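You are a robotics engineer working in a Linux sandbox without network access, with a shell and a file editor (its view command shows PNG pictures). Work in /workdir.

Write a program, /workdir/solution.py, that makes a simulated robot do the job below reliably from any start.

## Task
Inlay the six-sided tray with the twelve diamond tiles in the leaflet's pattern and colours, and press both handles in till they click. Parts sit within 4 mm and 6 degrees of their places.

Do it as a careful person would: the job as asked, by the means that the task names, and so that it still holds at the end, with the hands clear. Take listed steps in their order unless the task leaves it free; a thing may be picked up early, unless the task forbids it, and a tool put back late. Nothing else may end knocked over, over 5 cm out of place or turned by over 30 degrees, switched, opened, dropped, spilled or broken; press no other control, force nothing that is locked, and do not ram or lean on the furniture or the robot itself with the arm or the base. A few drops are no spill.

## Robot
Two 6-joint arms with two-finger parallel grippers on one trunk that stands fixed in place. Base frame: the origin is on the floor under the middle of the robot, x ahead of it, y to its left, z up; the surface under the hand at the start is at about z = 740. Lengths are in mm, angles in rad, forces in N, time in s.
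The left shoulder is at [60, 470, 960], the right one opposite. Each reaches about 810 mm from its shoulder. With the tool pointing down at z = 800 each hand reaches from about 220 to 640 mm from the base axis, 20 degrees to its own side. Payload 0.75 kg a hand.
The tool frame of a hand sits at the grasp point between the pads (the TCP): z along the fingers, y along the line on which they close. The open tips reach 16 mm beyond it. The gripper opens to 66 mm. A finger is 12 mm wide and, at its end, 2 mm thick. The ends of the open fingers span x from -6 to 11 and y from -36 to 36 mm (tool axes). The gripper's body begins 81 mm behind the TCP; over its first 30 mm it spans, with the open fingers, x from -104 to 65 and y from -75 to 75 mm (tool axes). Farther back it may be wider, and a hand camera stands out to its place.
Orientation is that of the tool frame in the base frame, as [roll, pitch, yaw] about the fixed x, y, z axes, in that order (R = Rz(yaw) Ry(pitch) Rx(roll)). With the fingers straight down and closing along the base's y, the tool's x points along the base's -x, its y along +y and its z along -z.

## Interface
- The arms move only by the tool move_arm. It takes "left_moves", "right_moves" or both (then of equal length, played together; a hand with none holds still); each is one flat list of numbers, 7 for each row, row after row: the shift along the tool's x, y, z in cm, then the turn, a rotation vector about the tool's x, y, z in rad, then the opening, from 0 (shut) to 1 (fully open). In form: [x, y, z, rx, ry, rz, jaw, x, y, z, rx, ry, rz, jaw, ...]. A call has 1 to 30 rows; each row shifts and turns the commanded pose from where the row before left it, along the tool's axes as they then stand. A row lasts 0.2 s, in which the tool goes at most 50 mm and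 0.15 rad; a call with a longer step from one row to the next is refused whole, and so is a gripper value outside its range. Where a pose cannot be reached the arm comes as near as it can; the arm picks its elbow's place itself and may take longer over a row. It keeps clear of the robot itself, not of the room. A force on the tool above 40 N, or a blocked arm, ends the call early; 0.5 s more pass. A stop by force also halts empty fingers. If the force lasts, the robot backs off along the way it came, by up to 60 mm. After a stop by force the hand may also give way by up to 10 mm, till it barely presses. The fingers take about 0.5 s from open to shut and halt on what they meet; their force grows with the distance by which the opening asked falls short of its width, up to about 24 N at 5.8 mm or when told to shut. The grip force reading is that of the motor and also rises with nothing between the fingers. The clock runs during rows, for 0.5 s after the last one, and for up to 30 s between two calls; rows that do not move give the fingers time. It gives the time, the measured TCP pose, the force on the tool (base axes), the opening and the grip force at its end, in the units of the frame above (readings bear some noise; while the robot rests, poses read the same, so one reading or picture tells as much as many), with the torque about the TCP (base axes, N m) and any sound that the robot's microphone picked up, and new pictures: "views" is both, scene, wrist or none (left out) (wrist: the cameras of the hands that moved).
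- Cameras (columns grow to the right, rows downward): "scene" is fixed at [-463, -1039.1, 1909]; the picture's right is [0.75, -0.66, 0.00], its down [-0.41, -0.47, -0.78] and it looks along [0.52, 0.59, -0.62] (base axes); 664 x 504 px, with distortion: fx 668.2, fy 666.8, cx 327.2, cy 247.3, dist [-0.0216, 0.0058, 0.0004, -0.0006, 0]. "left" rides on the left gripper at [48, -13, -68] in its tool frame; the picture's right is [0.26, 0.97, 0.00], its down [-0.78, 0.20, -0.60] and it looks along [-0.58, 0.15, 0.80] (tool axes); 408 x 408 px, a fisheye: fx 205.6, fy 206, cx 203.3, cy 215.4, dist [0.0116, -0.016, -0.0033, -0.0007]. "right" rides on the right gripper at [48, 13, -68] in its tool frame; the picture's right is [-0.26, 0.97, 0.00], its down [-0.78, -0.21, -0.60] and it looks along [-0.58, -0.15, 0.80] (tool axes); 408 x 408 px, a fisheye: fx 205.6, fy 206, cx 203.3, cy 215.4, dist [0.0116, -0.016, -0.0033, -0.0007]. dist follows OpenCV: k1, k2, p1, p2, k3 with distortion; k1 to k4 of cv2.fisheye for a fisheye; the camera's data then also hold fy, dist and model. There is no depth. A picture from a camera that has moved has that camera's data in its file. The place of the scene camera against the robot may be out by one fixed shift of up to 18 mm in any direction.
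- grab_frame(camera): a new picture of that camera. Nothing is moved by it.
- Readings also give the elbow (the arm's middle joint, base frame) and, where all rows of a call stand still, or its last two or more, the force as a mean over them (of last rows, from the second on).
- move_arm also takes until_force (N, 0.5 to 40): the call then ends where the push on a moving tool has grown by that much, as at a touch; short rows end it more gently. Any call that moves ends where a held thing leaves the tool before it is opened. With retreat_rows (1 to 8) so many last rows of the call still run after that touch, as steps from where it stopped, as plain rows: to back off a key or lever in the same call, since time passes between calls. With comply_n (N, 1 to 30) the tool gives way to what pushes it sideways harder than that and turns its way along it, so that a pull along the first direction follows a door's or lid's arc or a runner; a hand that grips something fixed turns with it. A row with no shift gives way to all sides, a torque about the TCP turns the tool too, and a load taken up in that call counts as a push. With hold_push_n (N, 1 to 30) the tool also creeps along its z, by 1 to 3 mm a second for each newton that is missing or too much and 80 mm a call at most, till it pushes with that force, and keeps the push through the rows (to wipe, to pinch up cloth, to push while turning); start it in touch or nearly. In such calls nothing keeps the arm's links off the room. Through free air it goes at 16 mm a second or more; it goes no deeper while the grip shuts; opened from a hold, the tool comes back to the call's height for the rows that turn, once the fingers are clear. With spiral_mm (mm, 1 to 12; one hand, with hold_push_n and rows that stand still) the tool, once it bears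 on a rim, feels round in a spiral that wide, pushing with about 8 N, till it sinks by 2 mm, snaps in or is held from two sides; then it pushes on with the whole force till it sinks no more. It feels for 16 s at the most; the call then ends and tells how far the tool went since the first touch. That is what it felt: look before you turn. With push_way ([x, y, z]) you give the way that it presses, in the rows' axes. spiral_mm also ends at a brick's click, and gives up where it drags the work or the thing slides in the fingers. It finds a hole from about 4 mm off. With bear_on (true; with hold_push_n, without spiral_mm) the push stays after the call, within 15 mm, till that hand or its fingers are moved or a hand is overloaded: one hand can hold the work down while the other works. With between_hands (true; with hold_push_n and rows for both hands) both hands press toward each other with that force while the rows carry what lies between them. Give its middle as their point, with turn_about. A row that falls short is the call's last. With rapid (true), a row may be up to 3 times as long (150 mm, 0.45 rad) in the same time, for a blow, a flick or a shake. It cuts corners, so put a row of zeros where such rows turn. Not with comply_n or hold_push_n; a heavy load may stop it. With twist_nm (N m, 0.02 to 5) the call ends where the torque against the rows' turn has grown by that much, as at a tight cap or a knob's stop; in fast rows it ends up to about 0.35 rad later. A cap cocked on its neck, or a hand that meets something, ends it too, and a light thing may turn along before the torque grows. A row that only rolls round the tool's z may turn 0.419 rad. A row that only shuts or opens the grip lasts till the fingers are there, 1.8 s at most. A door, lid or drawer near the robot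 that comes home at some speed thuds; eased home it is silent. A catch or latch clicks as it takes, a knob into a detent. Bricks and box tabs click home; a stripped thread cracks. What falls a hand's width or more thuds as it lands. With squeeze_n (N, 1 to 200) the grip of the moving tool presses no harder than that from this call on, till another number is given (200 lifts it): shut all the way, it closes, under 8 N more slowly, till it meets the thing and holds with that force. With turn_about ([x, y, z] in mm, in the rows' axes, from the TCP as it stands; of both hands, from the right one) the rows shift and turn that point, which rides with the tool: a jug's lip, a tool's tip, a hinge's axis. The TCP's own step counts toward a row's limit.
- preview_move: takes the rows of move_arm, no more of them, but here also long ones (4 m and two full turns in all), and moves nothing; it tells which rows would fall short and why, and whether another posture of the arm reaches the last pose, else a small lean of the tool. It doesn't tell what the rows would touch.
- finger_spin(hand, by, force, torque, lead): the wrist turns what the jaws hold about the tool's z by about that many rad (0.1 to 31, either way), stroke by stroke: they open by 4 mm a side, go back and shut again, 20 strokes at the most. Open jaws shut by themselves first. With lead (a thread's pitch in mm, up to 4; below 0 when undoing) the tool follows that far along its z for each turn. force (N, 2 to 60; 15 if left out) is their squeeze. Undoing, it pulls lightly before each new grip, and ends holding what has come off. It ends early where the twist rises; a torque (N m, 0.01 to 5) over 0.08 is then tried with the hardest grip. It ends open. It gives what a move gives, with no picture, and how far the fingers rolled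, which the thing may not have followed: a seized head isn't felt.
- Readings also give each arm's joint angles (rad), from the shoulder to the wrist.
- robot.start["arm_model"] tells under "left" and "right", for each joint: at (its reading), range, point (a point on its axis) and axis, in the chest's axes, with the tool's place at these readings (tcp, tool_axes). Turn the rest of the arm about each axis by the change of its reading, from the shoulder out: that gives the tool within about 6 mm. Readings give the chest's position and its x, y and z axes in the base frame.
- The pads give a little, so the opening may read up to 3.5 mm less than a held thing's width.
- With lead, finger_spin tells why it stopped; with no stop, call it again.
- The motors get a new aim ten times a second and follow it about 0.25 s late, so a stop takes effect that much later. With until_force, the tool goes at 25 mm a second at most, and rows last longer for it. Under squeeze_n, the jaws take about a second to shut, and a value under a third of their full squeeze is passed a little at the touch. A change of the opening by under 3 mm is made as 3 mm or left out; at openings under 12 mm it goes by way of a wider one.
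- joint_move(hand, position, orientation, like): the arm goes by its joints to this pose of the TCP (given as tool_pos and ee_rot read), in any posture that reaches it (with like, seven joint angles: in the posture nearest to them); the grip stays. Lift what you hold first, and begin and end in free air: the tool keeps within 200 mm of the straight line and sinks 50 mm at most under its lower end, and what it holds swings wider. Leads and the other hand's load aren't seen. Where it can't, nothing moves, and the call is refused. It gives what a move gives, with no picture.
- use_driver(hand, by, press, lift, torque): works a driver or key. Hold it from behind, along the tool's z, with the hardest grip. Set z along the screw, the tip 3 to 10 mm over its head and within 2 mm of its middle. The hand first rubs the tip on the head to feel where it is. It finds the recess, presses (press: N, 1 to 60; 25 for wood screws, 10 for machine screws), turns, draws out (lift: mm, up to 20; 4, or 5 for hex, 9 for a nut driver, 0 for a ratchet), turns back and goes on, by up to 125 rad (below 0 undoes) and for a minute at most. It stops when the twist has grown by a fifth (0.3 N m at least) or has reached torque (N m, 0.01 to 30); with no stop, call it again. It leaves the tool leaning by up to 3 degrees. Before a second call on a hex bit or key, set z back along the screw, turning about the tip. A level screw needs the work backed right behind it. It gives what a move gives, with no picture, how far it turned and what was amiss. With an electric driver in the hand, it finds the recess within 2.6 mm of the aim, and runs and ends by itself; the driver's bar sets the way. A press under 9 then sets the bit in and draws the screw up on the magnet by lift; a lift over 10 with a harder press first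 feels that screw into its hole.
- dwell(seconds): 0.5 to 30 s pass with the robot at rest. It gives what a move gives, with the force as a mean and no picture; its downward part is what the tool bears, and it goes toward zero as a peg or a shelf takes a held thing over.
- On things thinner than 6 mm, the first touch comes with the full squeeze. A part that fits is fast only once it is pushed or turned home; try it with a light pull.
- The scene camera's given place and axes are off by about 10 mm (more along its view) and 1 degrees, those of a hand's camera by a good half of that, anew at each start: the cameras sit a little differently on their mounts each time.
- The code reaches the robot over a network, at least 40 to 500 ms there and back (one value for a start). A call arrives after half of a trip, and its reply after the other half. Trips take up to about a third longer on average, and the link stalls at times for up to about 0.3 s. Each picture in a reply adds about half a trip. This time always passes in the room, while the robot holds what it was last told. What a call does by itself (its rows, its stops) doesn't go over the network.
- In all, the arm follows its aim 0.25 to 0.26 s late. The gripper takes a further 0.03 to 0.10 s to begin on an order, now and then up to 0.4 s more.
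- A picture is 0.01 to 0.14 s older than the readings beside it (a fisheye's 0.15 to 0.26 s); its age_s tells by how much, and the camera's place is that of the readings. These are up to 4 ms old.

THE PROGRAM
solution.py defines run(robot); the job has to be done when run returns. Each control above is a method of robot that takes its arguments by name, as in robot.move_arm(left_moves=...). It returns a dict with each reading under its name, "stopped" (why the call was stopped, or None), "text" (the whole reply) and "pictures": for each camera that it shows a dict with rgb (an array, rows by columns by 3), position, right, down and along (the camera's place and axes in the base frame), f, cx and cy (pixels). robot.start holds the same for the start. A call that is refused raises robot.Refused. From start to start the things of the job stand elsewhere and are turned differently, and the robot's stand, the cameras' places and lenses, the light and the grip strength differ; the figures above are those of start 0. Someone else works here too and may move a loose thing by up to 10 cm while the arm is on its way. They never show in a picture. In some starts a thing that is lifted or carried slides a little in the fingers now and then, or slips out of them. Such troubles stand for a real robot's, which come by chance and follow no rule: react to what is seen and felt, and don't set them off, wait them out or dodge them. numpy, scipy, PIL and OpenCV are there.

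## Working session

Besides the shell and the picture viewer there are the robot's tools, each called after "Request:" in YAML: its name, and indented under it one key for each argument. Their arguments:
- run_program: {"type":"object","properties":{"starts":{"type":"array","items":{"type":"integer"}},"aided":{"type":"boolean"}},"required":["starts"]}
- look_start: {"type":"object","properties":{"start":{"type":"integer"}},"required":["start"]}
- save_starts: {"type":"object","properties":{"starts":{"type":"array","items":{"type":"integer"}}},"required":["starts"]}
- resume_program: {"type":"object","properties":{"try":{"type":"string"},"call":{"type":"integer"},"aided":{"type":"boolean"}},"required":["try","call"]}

Start 0 reads:
clock: 0.0
left_tool_pos: [277.3, 82.2, 1083.9]
left_ee_rot: [3.123, -0.009, 3.14]
left_wrist_force: [-0.3, -1.3, -0.3]
left_moment: [-0.02, 0.0, -0.01]
left_width: 66.0
left_grasp_force: 0.0
left_joint angles: [1.061, 0.335, 0.0, 1.037, -0.002, 1.792, 1.058]
left_elbow: [135.8, 335.0, 1224.1]
right_tool_pos: [366.8, -200.5, 1032.7]
right_ee_rot: [-3.129, -0.014, -3.135]
right_wrist_force: [0.8, 0.6, 0.4]
right_moment: [-0.01, 0.01, -0.01]
right_width: 66.0
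right_grasp_force: 0.1
right_joint angles: [0.721, 0.182, 0.0, 1.429, 0.002, 1.55, 0.714]
right_elbow: [144.1, -396.1, 1243.9]
chest position: [0.1, 0.1, 959.9]
chest axes: [[1.0, -0.0002, 0.0], [0.0002, 1.0, 0.0], [0.0, 0.0, 1.0]]
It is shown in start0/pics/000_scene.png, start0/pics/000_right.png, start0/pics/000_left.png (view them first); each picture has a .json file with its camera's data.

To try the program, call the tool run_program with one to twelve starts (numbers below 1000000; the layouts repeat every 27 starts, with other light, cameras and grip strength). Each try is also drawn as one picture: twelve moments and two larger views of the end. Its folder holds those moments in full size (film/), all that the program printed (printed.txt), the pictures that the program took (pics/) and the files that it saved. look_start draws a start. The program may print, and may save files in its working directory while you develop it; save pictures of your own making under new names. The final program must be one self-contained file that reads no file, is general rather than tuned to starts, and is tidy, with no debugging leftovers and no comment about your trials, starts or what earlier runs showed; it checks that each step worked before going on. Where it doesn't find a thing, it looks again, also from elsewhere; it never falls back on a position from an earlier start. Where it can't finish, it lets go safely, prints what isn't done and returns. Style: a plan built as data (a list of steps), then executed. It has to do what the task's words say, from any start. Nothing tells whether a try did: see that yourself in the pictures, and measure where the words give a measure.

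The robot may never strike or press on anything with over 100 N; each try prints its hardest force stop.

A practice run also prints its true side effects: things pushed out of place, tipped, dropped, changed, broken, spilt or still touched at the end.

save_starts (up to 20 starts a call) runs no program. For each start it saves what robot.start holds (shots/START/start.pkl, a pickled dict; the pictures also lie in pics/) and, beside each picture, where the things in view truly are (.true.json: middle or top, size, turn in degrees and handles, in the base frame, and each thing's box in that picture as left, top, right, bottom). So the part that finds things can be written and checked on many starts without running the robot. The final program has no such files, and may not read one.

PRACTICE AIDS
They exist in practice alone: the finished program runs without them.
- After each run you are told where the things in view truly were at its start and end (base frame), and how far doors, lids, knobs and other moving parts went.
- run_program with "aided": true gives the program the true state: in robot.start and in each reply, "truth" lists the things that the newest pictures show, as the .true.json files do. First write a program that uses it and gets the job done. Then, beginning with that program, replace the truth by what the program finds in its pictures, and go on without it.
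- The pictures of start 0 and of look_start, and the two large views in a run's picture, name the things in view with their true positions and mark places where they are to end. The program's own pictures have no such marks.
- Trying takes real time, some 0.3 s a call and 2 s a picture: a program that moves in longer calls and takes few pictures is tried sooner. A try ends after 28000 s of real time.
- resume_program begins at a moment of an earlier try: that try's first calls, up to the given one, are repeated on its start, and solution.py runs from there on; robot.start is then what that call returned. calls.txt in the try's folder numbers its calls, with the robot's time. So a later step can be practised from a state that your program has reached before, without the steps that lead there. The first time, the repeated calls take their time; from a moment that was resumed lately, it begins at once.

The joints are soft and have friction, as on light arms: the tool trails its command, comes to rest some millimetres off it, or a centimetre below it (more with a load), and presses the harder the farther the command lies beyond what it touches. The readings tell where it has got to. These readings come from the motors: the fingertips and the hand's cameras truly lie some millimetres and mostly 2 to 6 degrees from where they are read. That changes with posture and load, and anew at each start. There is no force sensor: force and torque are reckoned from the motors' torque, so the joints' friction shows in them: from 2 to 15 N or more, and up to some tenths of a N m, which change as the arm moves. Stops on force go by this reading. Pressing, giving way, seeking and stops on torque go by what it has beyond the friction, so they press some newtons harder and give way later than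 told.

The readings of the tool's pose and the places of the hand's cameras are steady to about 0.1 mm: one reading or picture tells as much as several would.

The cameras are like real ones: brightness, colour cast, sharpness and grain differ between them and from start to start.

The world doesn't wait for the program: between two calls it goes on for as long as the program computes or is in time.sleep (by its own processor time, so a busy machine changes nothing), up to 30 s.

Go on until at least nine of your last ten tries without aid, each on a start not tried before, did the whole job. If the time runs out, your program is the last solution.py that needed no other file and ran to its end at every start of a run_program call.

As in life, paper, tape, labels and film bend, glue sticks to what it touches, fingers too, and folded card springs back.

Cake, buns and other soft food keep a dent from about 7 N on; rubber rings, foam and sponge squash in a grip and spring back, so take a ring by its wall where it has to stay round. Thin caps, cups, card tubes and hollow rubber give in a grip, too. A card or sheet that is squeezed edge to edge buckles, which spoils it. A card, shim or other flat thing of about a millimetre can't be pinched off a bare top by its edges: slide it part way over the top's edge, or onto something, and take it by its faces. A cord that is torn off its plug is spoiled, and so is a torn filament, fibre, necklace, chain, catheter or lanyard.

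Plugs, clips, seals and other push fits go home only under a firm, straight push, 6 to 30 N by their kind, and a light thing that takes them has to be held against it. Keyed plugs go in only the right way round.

```bash
cd /workdir; ls -laR . | head -50; cat start0/pics/*.json; nproc; free -g; python3 -c "import sys, numpy, scipy, cv2, PIL; print(sys.version, numpy.__version__, scipy.__version__, cv2.__version__, PIL.__version__)"
```

```text
.:
total 16
drwxr-xr-x  4 agent agent 4096 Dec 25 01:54 .
drwxr-xr-x 22 root  root  4096 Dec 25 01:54 ..
drwxr-xr-x  2 agent agent 4096 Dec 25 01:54 pics
drwxr-xr-x  3 agent agent 4096 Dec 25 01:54 start0

./pics:
total 8
drwxr-xr-x 2 agent agent 4096 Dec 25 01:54 .
drwxr-xr-x 4 agent agent 4096 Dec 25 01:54 ..

./start0:
total 12
drwxr-xr-x 3 agent agent 4096 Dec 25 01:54 .
drwxr-xr-x 4 agent agent 4096 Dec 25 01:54 ..
drwxr-xr-x 2 agent agent 4096 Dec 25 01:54 pics

./start0/pics:
total 964
drwxr-xr-x 2 agent agent   4096 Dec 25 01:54 .
drwxr-xr-x 3 agent agent   4096 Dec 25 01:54 ..
-rw-r--r-- 1 agent agent    272 Jan  1  1970 000_left.json
-rw-r--r-- 1 agent agent 245227 Jan  1  1970 000_left.png
-rw-r--r-- 1 agent agent    275 Jan  1  1970 000_right.json
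-rw-r--r-- 1 agent agent 262644 Jan  1  1970 000_right.png
-rw-r--r-- 1 agent agent    276 Jan  1  1970 000_scene.json
-rw-r--r-- 1 agent agent 452888 Jan  1  1970 000_scene.png
{"position": [229.9, 67.8, 1152.4], "right": [-0.2531, 0.9672, 0.0203], "down": [0.7816, 0.1921, 0.5935], "along": [0.5701, 0.1661, -0.8046], "f": 205.6, "cx": 203.3, "cy": 215.4, "fy": 206.0, "dist": [0.0116, -0.016, -0.0033, -0.0007], "model": "fisheye", "age_s": 0.165}{"position": [320.5, -188.1, 1100.9], "right": [0.2501, 0.9681, -0.0156], "down": [0.7855, -0.1936, 0.5878], "along": [0.566, -0.1593, -0.8089], "f": 205.6, "cx": 203.3, "cy": 215.4, "fy": 206.0, "dist": [0.0116, -0.016, -0.0033, -0.0007], "model": "fisheye", "age_s": 0.186}{"position": [-463.0, -1039.1, 1909.0], "right": [0.7482, -0.6634, 0.0], "down": [-0.4133, -0.4662, -0.7822], "along": [0.519, 0.5853, -0.623], "f": 668.2, "cx": 327.2, "cy": 247.3, "fy": 666.8, "dist": [-0.0216, 0.0058, 0.0004, -0.0006, 0], "model": "radial", "age_s": 0.032}2
               total        used        free      shared  buff/cache   available
Mem:               3           0           3           0           0           3
Swap:              0           0           0
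3.13.15 (main, Aug  5 2026, 12:25:43) [GCC 15.3.0] 2.3.5 1.16.1 4.12.0 12.3.0
```

View /workdir/start0/pics/000_scene.png

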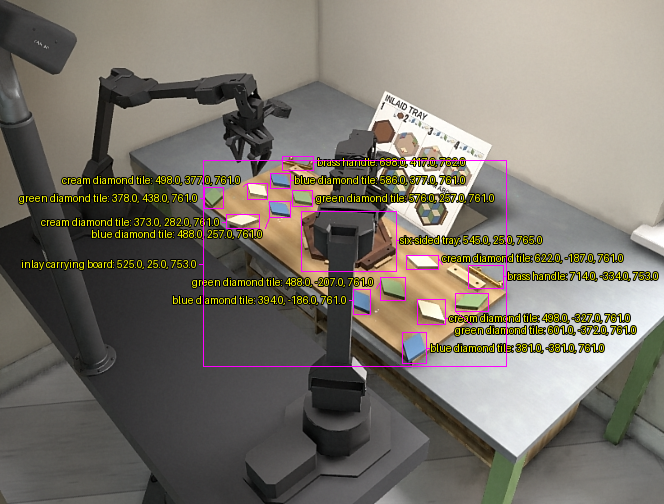

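View /workdir/start0/pics/000_right.png

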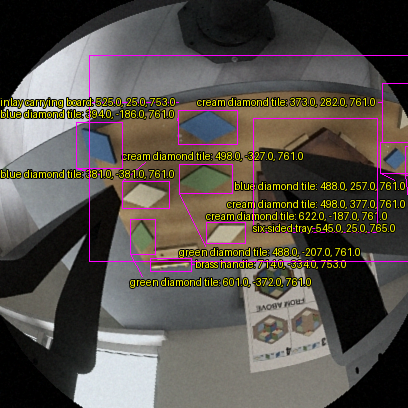

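View /workdir/start0/pics/000_left.png

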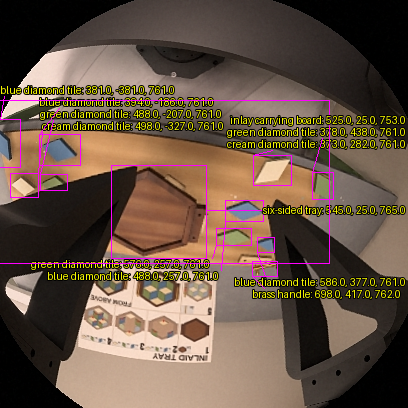

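Request:
save_starts:
  starts: [0,1,2,3,4,5,6,7,8,9,10,11,12,13,14,15,16,17,18,19]

```text
shots/0: start.pkl, pics/000_scene.true.json, pics/000_right.true.json, pics/000_left.true.json
shots/1: start.pkl, pics/000_scene.true.json, pics/000_right.true.json, pics/000_left.true.json
shots/2: start.pkl, pics/000_scene.true.json, pics/000_right.true.json, pics/000_left.true.json
shots/3: start.pkl, pics/000_scene.true.json, pics/000_right.true.json, pics/000_left.true.json
shots/4: start.pkl, pics/000_scene.true.json, pics/000_right.true.json, pics/000_left.true.json
shots/5: start.pkl, pics/000_scene.true.json, pics/000_right.true.json, pics/000_left.true.json
shots/6: start.pkl, pics/000_scene.true.json, pics/000_right.true.json, pics/000_left.true.json
shots/7: start.pkl, pics/000_scene.true.json, pics/000_right.true.json, pics/000_left.true.json
shots/8: start.pkl, pics/000_scene.true.json, pics/000_right.true.json, pics/000_left.true.json
shots/9: start.pkl, pics/000_scene.true.json, pics/000_right.true.json, pics/000_left.true.json
shots/10: start.pkl, pics/000_scene.true.json, pics/000_right.true.json, pics/000_left.true.json
shots/11: start.pkl, pics/000_scene.true.json, pics/000_right.true.json, pics/000_left.true.json
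shots/12: start.pkl, pics/000_scene.true.json, pics/000_right.true.json, pics/000_left.true.json
shots/13: start.pkl, pics/000_scene.true.json, pics/000_right.true.json, pics/000_left.true.json
shots/14: start.pkl, pics/000_scene.true.json, pics/000_right.true.json, pics/000_left.true.json
shots/15: start.pkl, pics/000_scene.true.json, pics/000_right.true.json, pics/000_left.true.json
shots/16: start.pkl, pics/000_scene.true.json, pics/000_right.true.json, pics/000_left.true.json
shots/17: start.pkl, pics/000_scene.true.json, pics/000_right.true.json, pics/000_left.true.json
shots/18: start.pkl, pics/000_scene.true.json, pics/000_right.true.json, pics/000_left.true.json
shots/19: start.pkl, pics/000_scene.true.json, pics/000_right.true.json, pics/000_left.true.json
```

Request:
look_start:
  start: 1

```text
clock: 0.0
left_tool_pos: [387.9, 154.8, 965.0]
left_ee_rot: [3.128, -0.015, 3.139]
left_wrist_force: [0.1, 0.0, 1.2]
left_moment: [-0.02, 0.0, 0.01]
left_width: 66.1
left_grasp_force: 0.1
left_joint angles: [0.766, 0.37, 0.0, 1.381, 0.002, 1.414, 0.761]
left_elbow: [178.0, 356.0, 1217.9]
right_tool_pos: [431.8, -257.2, 989.5]
right_ee_rot: [-3.133, -0.017, -3.136]
right_wrist_force: [-0.7, -0.6, 1.0]
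right_moment: [0.0, 0.0, 0.02]
right_width: 66.1
right_grasp_force: 0.1
right_joint angles: [0.518, 0.264, 0.0, 1.457, 0.002, 1.442, 0.511]
right_elbow: [177.9, -403.0, 1234.0]
chest position: [-0.0, -0.0, 959.9]
chest axes: [[1.0, 0.0, 0.0], [0.0, 1.0, 0.0], [0.0, 0.0, 1.0]]
pictures: runs/002_start1/pics/000_scene.png, runs/002_start1/pics/000_right.png, runs/002_start1/pics/000_left.png
```

```bash
cd /workdir; ls shots/0 shots/0/pics; cat shots/0/pics/000_scene.true.json; echo; python3 -c "
import pickle,pprint
s=pickle.load(open('shots/0/start.pkl','rb'))
for k,v in s.items():
    if k=='pictures':
        for c,p in v.items(): print(c,{a:(b if a!='rgb' else b.shape) for a,b in p.items()})
    else: print(k,':'); pprint.pprint(v,width=200)
"
```

```text
shots/0:
pics
start.pkl

shots/0/pics:
000_left.json
000_left.png
000_left.true.json
000_right.json
000_right.png
000_right.true.json
000_scene.json
000_scene.png
000_scene.true.json
{"time_s": 0.0, "things": [{"name": "cream diamond tile", "centre": [373.0, 282.0, 761.0], "size": [96.0, 55.0, 12.0], "yaw": -39.0, "tilt": 0, "foot_top_z": [755.0, 767.0], "box": [226, 214, 259, 228]}, {"name": "cream diamond tile", "centre": [622.0, -187.0, 761.0], "size": [96.0, 55.0, 12.0], "yaw": 108.0, "tilt": 0, "foot_top_z": [755.0, 767.0], "box": [406, 255, 438, 269]}, {"name": "cream diamond tile", "centre": [498.0, 377.0, 761.0], "size": [96.0, 55.0, 12.0], "yaw": -88.0, "tilt": 0, "foot_top_z": [755.0, 767.0], "box": [247, 183, 267, 199]}, {"name": "cream diamond tile", "centre": [498.0, -327.0, 761.0], "size": [96.0, 55.0, 12.0], "yaw": -93.0, "tilt": 0, "foot_top_z": [755.0, 767.0], "box": [417, 299, 445, 324]}, {"name": "green diamond tile", "centre": [488.0, -207.0, 761.0], "size": [96.0, 55.0, 12.0], "yaw": -95.0, "tilt":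 0, "foot_top_z": [755.0, 767.0], "box": [380, 277, 405, 300]}, {"name": "green diamond tile", "centre": [576.0, 257.0, 761.0], "size": [96.0, 55.0, 12.0], "yaw": -88.0, "tilt": 0, "foot_top_z": [755.0, 767.0], "box": [292, 190, 312, 206]}, {"name": "green diamond tile", "centre": [601.0, -372.0, 761.0], "size": [96.0, 55.0, 12.0], "yaw": 160.0, "tilt": 0, "foot_top_z": [755.0, 767.0], "box": [455, 293, 488, 311]}, {"name": "green diamond tile", "centre": [378.0, 438.0, 761.0], "size": [96.0, 55.0, 12.0], "yaw": -128.0, "tilt": 0, "foot_top_z": [755.0, 767.0], "box": [204, 187, 223, 208]}, {"name": "blue diamond tile", "centre": [586.0, 377.0, 761.0], "size": [96.0, 55.0, 12.0], "yaw": -88.0, "tilt": 0, "foot_top_z": [755.0, 767.0], "box": [270, 173, 290, 188]}, {"name": "blue diamond tile", "centre": [394.0, -186.0, 761.0], "size": [96.0, 55.0, 12.0], "yaw": 77.0, "tilt": 0, "foot_top_z": [755.0, 767.0], "box": [353, 289, 370, 314]}, {"name": "blue diamond tile", "centre": [488.0, 257.0, 761.0], "size": [96.0, 55.0, 12.0], "yaw": -86.0, "tilt": 0, "foot_top_z": [755.0, 767.0], "box": [269, 201, 290, 217]}, {"name": "blue diamond tile", "centre": [381.0, -381.0, 761.0], "size": [96.0, 55.0, 12.0], "yaw": 27.0, "tilt": 0, "foot_top_z": [755.0, 767.0], "box": [402, 332, 426, 363]}, {"name": "brass handle", "centre": [698.0, 417.0, 762.0], "size": [14.0, 104.0, 46.0], "yaw": -156.0, "tilt": 91, "foot_top_z": [754.0, 769.0], "box": [282, 156, 313, 170]}, {"name": "brass handle", "centre": [714.0, -334.0, 753.0], "size": [14.0, 104.0, 46.0], "yaw": 0.0, "tilt": 60, "foot_top_z": [736.0, 771.0], "box": [468, 265, 503, 288]}, {"name": "six-sided tray", "centre": [545.0, 25.0, 765.0], "size": [273.0, 260.0, 20.0], "yaw": -90.0, "tilt": 0, "foot_top_z": [755.0, 775.0], "box": [301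, 211, 396, 271]}, {"name": "inlay carrying board", "centre": [525.0, 25.0, 753.0], "size": [860.0, 350.0, 27.0], "yaw": -90.0, "tilt": 0, "foot_top_z": [740.0, 767.0], "box": [203, 160, 506, 366]}]}
stopped :
None
text :
('clock: 0.0\n'
 'left_tool_pos: [277.3, 82.2, 1083.9]\n'
 'left_ee_rot: [3.123, -0.009, 3.14]\n'
 'left_wrist_force: [-0.3, -1.3, -0.3]\n'
 'left_moment: [-0.02, 0.0, -0.01]\n'
 'left_width: 66.0\n'
 'left_grasp_force: 0.0\n'
 'left_joint angles: [1.061, 0.335, 0.0, 1.037, -0.002, 1.792, 1.058]\n'
 'left_elbow: [135.8, 335.0, 1224.1]\n'
 'right_tool_pos: [366.8, -200.5, 1032.7]\n'
 'right_ee_rot: [-3.129, -0.014, -3.135]\n'
 'right_wrist_force: [0.8, 0.6, 0.4]\n'
 'right_moment: [-0.01, 0.01, -0.01]\n'
 'right_width: 66.0\n'
 'right_grasp_force: 0.1\n'
 'right_joint angles: [0.721, 0.182, 0.0, 1.429, 0.002, 1.55, 0.714]\n'
 'right_elbow: [144.1, -396.1, 1243.9]\n'
 'chest position: [0.1, 0.1, 959.9]\n'
 'chest axes: [[1.0, -0.0002, 0.0], [0.0002, 1.0, 0.0], [0.0, 0.0, 1.0]]')
clock :
0.0
left_tool_pos :
[277.3, 82.2, 1083.9]
left_ee_rot :
[3.123, -0.009, 3.14]
left_wrist_force :
[-0.3, -1.3, -0.3]
left_moment :
[-0.02, 0.0, -0.01]
left_width :
66.0
left_grasp_force :
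0.0
left_joint angles :
[1.061, 0.335, 0.0, 1.037, -0.002, 1.792, 1.058]
left_elbow :
[135.8, 335.0, 1224.1]
right_tool_pos :
[366.8, -200.5, 1032.7]
right_ee_rot :
[-3.129, -0.014, -3.135]
right_wrist_force :
[0.8, 0.6, 0.4]
right_moment :
[-0.01, 0.01, -0.01]
right_width :
66.0
right_grasp_force :
0.1
right_joint angles :
[0.721, 0.182, 0.0, 1.429, 0.002, 1.55, 0.714]
right_elbow :
[144.1, -396.1, 1243.9]
chest position :
[0.1, 0.1, 959.9]
chest axes :
[[1.0, -0.0002, 0.0], [0.0002, 1.0, 0.0], [0.0, 0.0, 1.0]]
scene {'position': array([ -463. , -1039.1,  1909. ]), 'right': array([ 0.7482, -0.6634,  0.    ]), 'down': array([-0.4133, -0.4662, -0.7822]), 'along': array([ 0.519 ,  0.5853, -0.623 ]), 'f': 668.2, 'cx': 327.2, 'cy': 247.3, 'fy': 666.8, 'dist': array([-0.0216,  0.0058,  0.0004, -0.0006,  0.    ]), 'model': 'radial', 'age_s': 0.032, 'rgb': (504, 664, 3)}
right {'position': array([ 320.5, -188.1, 1100.9]), 'right': array([ 0.2501,  0.9681, -0.0156]), 'down': array([ 0.7855, -0.1936,  0.5878]), 'along': array([ 0.566 , -0.1593, -0.8089]), 'f': 205.6, 'cx': 203.3, 'cy': 215.4, 'fy': 206.0, 'dist': array([ 0.0116, -0.016 , -0.0033, -0.0007]), 'model': 'fisheye', 'age_s': 0.186, 'rgb': (408, 408, 3)}
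left {'position': array([ 229.9,   67.8, 1152.4]), 'right': array([-0.2531,  0.9672,  0.0203]), 'down': array([0.7816, 0.1921, 0.5935]), 'along': array([ 0.5701,  0.1661, -0.8046]), 'f': 205.6, 'cx': 203.3, 'cy': 215.4, 'fy': 206.0, 'dist': array([ 0.0116, -0.016 , -0.0033, -0.0007]), 'model': 'fisheye', 'age_s': 0.165, 'rgb': (408, 408, 3)}
arm_model :
{'left': {'at': [1.06046, 0.33423, 0.0, 1.0362, -0.00157, 1.7928, 1.05715],
          'axis': [[0.0, 0.0, -1.0], [0.8726, 0.4884, 0.0], [0.0, 0.0, 0.0], [0.8726, 0.4884, 0.0], [-0.4786, 0.8552, -0.199], [0.8725, 0.4887, 0.0016], [0.0092, -0.0196, 0.9998]],
          'point': [[60.0, 470.0, -48.0], [60.0, 470.0, 0.0], [60.0, 470.0, 0.0], [135.5, 335.0, 263.9], [231.3, 164.0, 303.7], [279.1, 78.5, 323.6], [278.2, 80.5, 218.8]],
          'range': [[-3.05433, 3.05433], [-1.81514, 1.22173], [0.0, 0.0], [0.03491, 3.10669], [-3.05433, 3.05433], [-1.8326, 2.19911], [-3.05433, 3.05433]],
          'slides': [False, False, False, False, False, False, False],
          'tcp': [277.4, 82.4, 123.9],
          'tool_axes': [[-1.0, 0.0022, 0.0084], [0.0024, 0.9998, 0.0196], [-0.0084, 0.0196, -0.9998]]},
 'right': {'at': [0.72082, 0.18064, 0.0, 1.42925, 0.00105, 1.55038, 0.71367],
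           'axis': [[0.0, 0.0, 1.0], [-0.66, 0.7512, 0.0], [0.0, 0.0, 0.0], [-0.66, 0.7512, 0.0], [0.7507, 0.6595, -0.0391], [-0.66, 0.7513, 0.0011], [-0.0148, -0.0115, -0.9998]],
           'point': [[60.0, -470.0, -48.1], [60.0, -470.0, 0.0], [60.0, -470.0, 0.0], [144.5, -395.7, 284.4], [294.6, -263.8, 276.6], [369.7, -197.9, 272.7], [368.2, -199.1, 167.9]],
           'range': [[-3.05433, 3.05433], [-1.81514, 1.22173], [0.0, 0.0], [0.03491, 3.10669], [-3.05433, 3.05433], [-1.8326, 2.19911], [-3.05433, 3.05433]],
           'slides': [False, False, False, False, False, False, False],
           'tcp': [366.8, -200.2, 73.0],
           'tool_axes': [[-0.9999, -0.0064, 0.0141], [-0.0065, 0.9999, -0.0114], [-0.014, -0.0115, -0.9998]]}}
```

View /workdir/runs/002_start1/pics/000_scene.png

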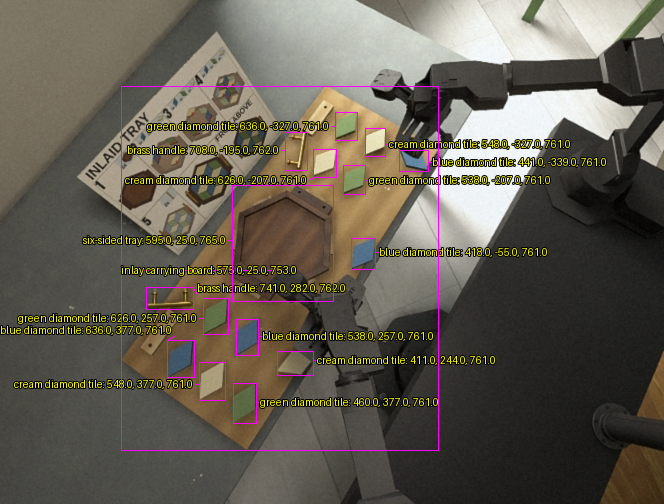

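```bash
cd /workdir; mkdir -p v; cat > mont.py <<'E'
import sys,pickle,numpy as np,cv2
def load(s): return pickle.load(open(f'shots/{s}/start.pkl','rb'))
if __name__=='__main__':
    cam=sys.argv[1]; ss=[int(a) for a in sys.argv[3:]]
    ims=[]
    for s in ss:
        im=load(s)['pictures'][cam]['rgb'][:,:,::-1].copy()
        cv2.putText(im,str(s),(5,25),0,0.9,(0,255,255),2); ims.append(im)
    n=int(sys.argv[2])
    h=max(i.shape[0] for i in ims); w=max(i.shape[1] for i in ims)
    ims=[cv2.copyMakeBorder(i,0,h-i.shape[0],0,w-i.shape[1],0) for i in ims]
    while len(ims)%n: ims.append(np.zeros_like(ims[0]))
    cv2.imwrite('v/m.png',np.vstack([np.hstack(ims[i:i+n]) for i in range(0,len(ims),n)]))
E
python3 mont.py scene 3 0 1 2 3 4 5 6 7 8; cp v/m.png v/m1.png; python3 mont.py scene 3 9 10 11 12 13 14 15 16 17; cp v/m.png v/m2.png
```

```text
(no output)
```

View /workdir/v/m1.png

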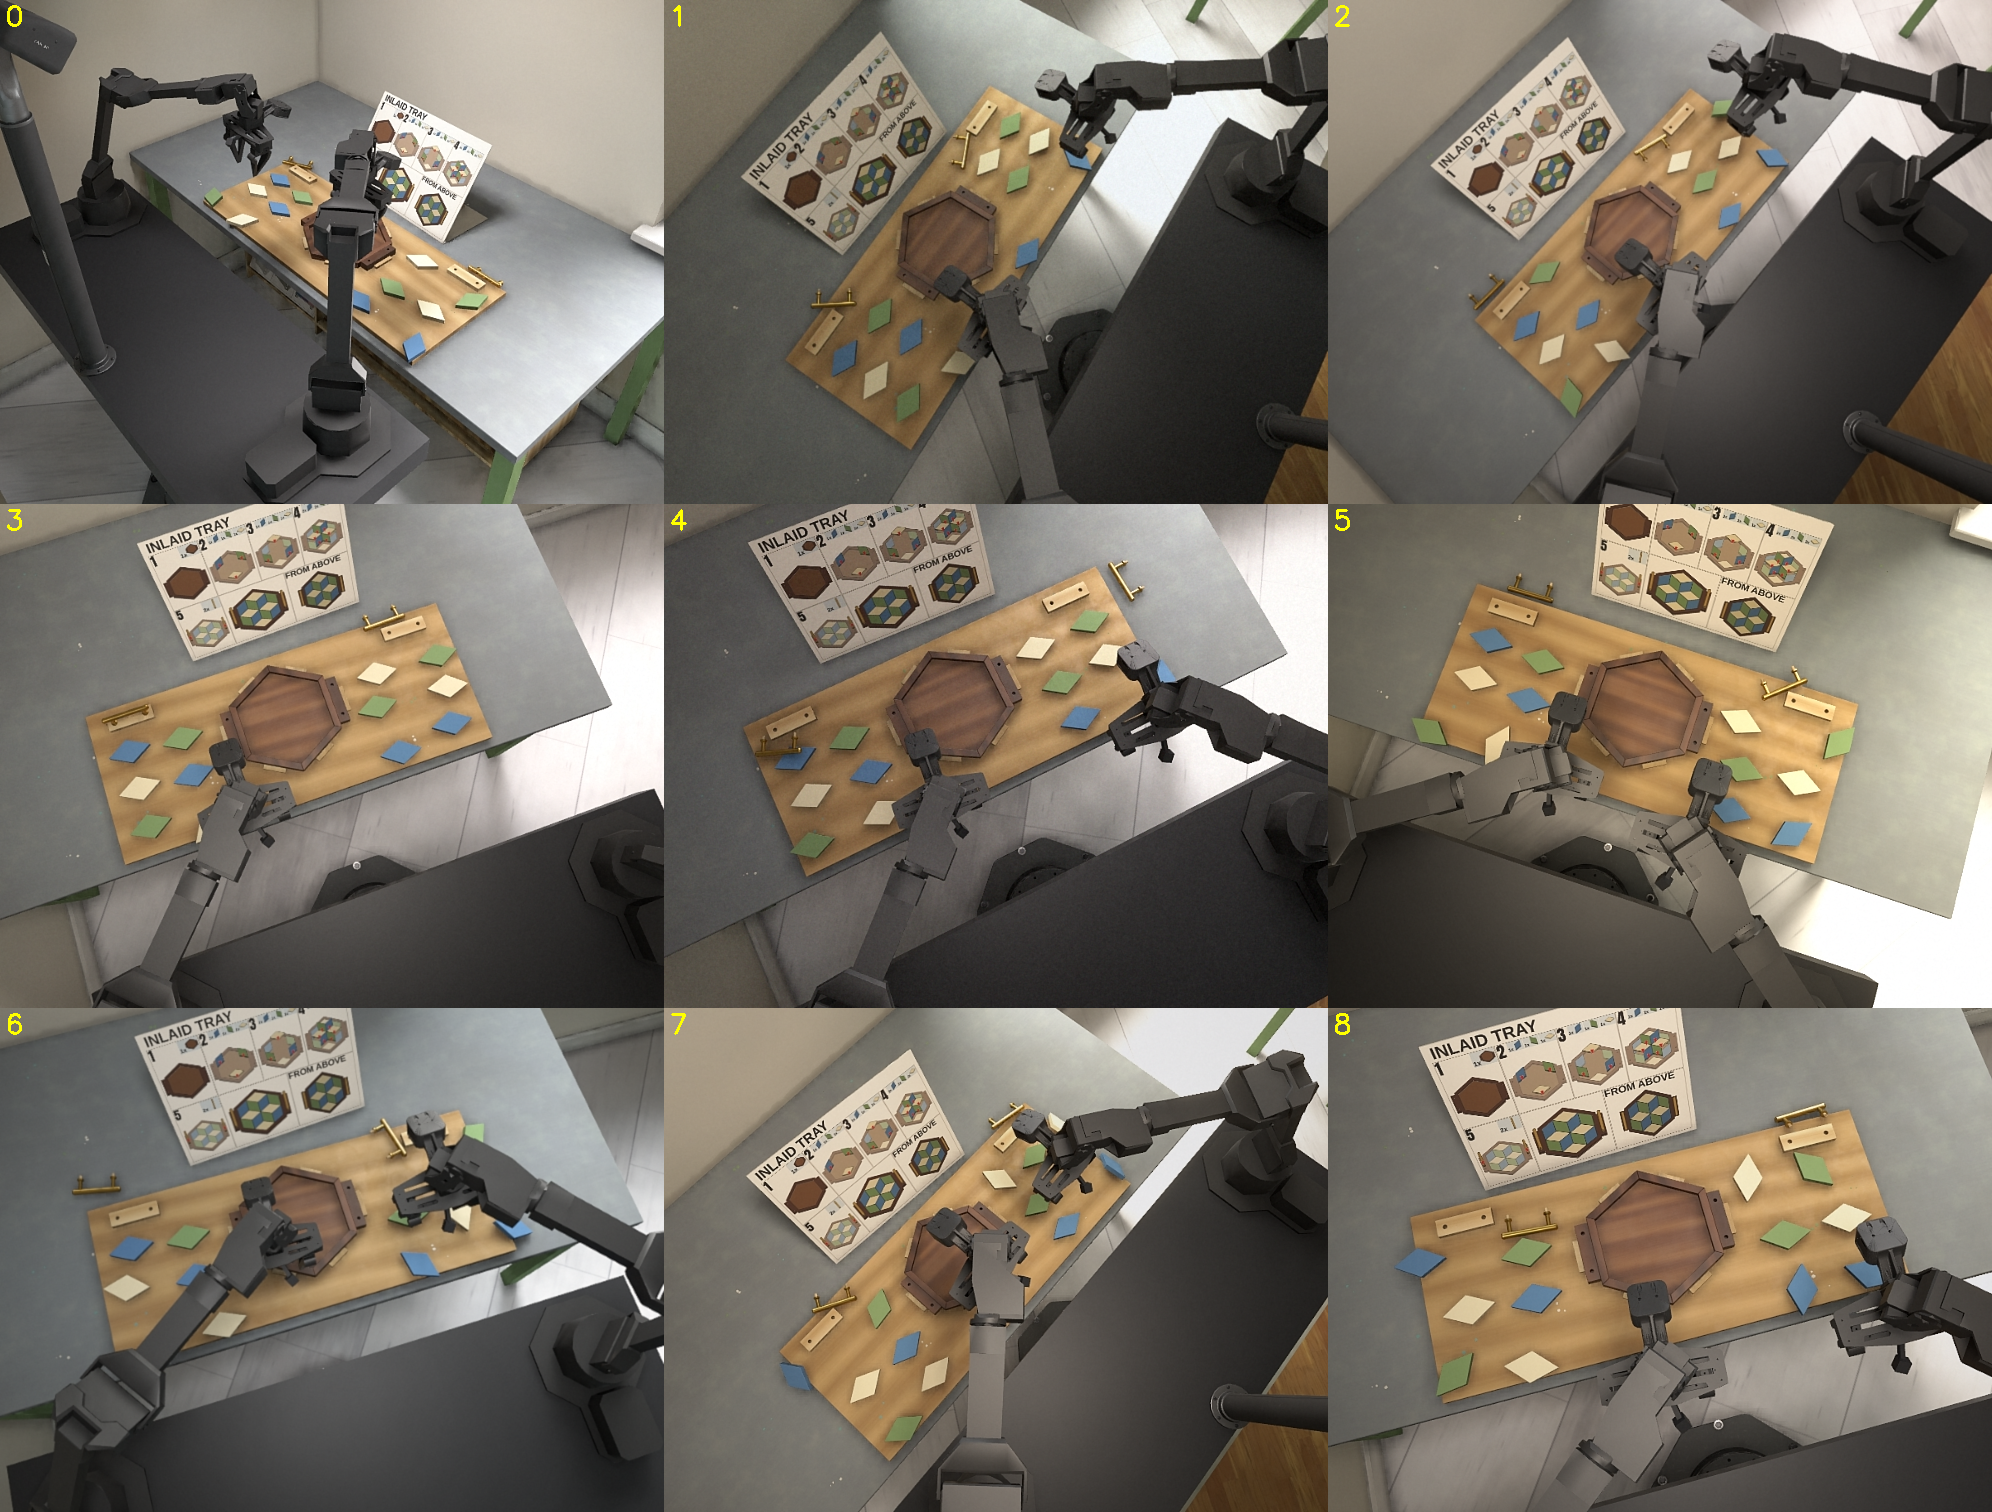

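View /workdir/v/m2.png

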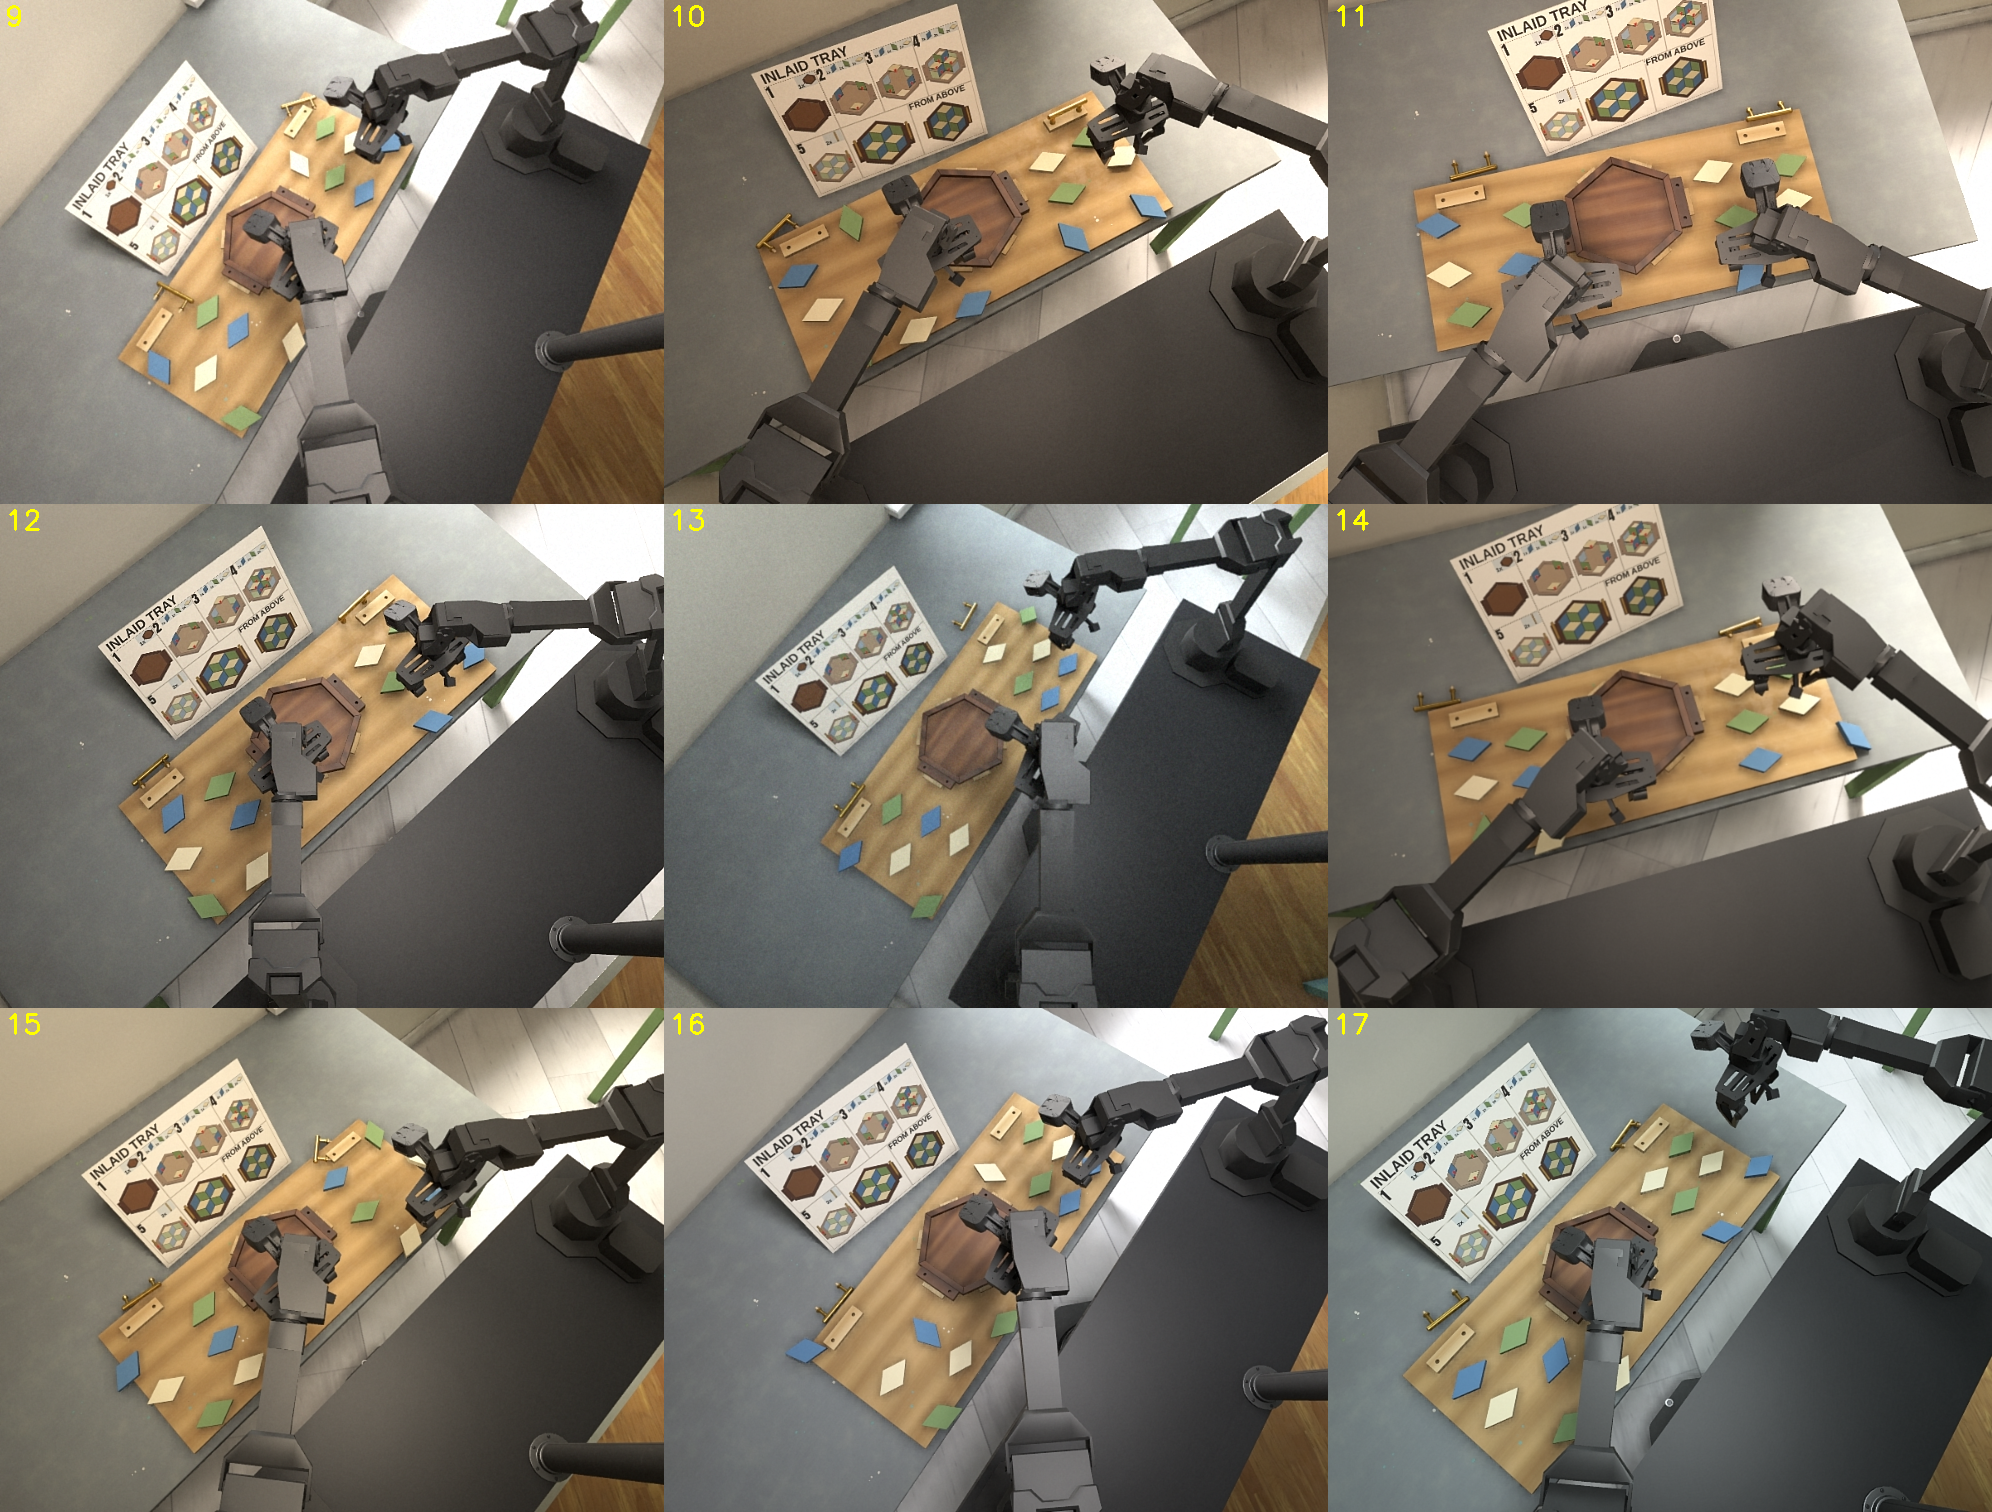

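Request:
save_starts:
  starts: [20,21,22,23,24,25,26,27,28,29]

```text
shots/20: start.pkl, pics/000_scene.true.json, pics/000_right.true.json, pics/000_left.true.json
shots/21: start.pkl, pics/000_scene.true.json, pics/000_right.true.json, pics/000_left.true.json
shots/22: start.pkl, pics/000_scene.true.json, pics/000_right.true.json, pics/000_left.true.json
shots/23: start.pkl, pics/000_scene.true.json, pics/000_right.true.json, pics/000_left.true.json
shots/24: start.pkl, pics/000_scene.true.json, pics/000_right.true.json, pics/000_left.true.json
shots/25: start.pkl, pics/000_scene.true.json, pics/000_right.true.json, pics/000_left.true.json
shots/26: start.pkl, pics/000_scene.true.json, pics/000_right.true.json, pics/000_left.true.json
shots/27: start.pkl, pics/000_scene.true.json, pics/000_right.true.json, pics/000_left.true.json
shots/28: start.pkl, pics/000_scene.true.json, pics/000_right.true.json, pics/000_left.true.json
shots/29: start.pkl, pics/000_scene.true.json, pics/000_right.true.json, pics/000_left.true.json
```

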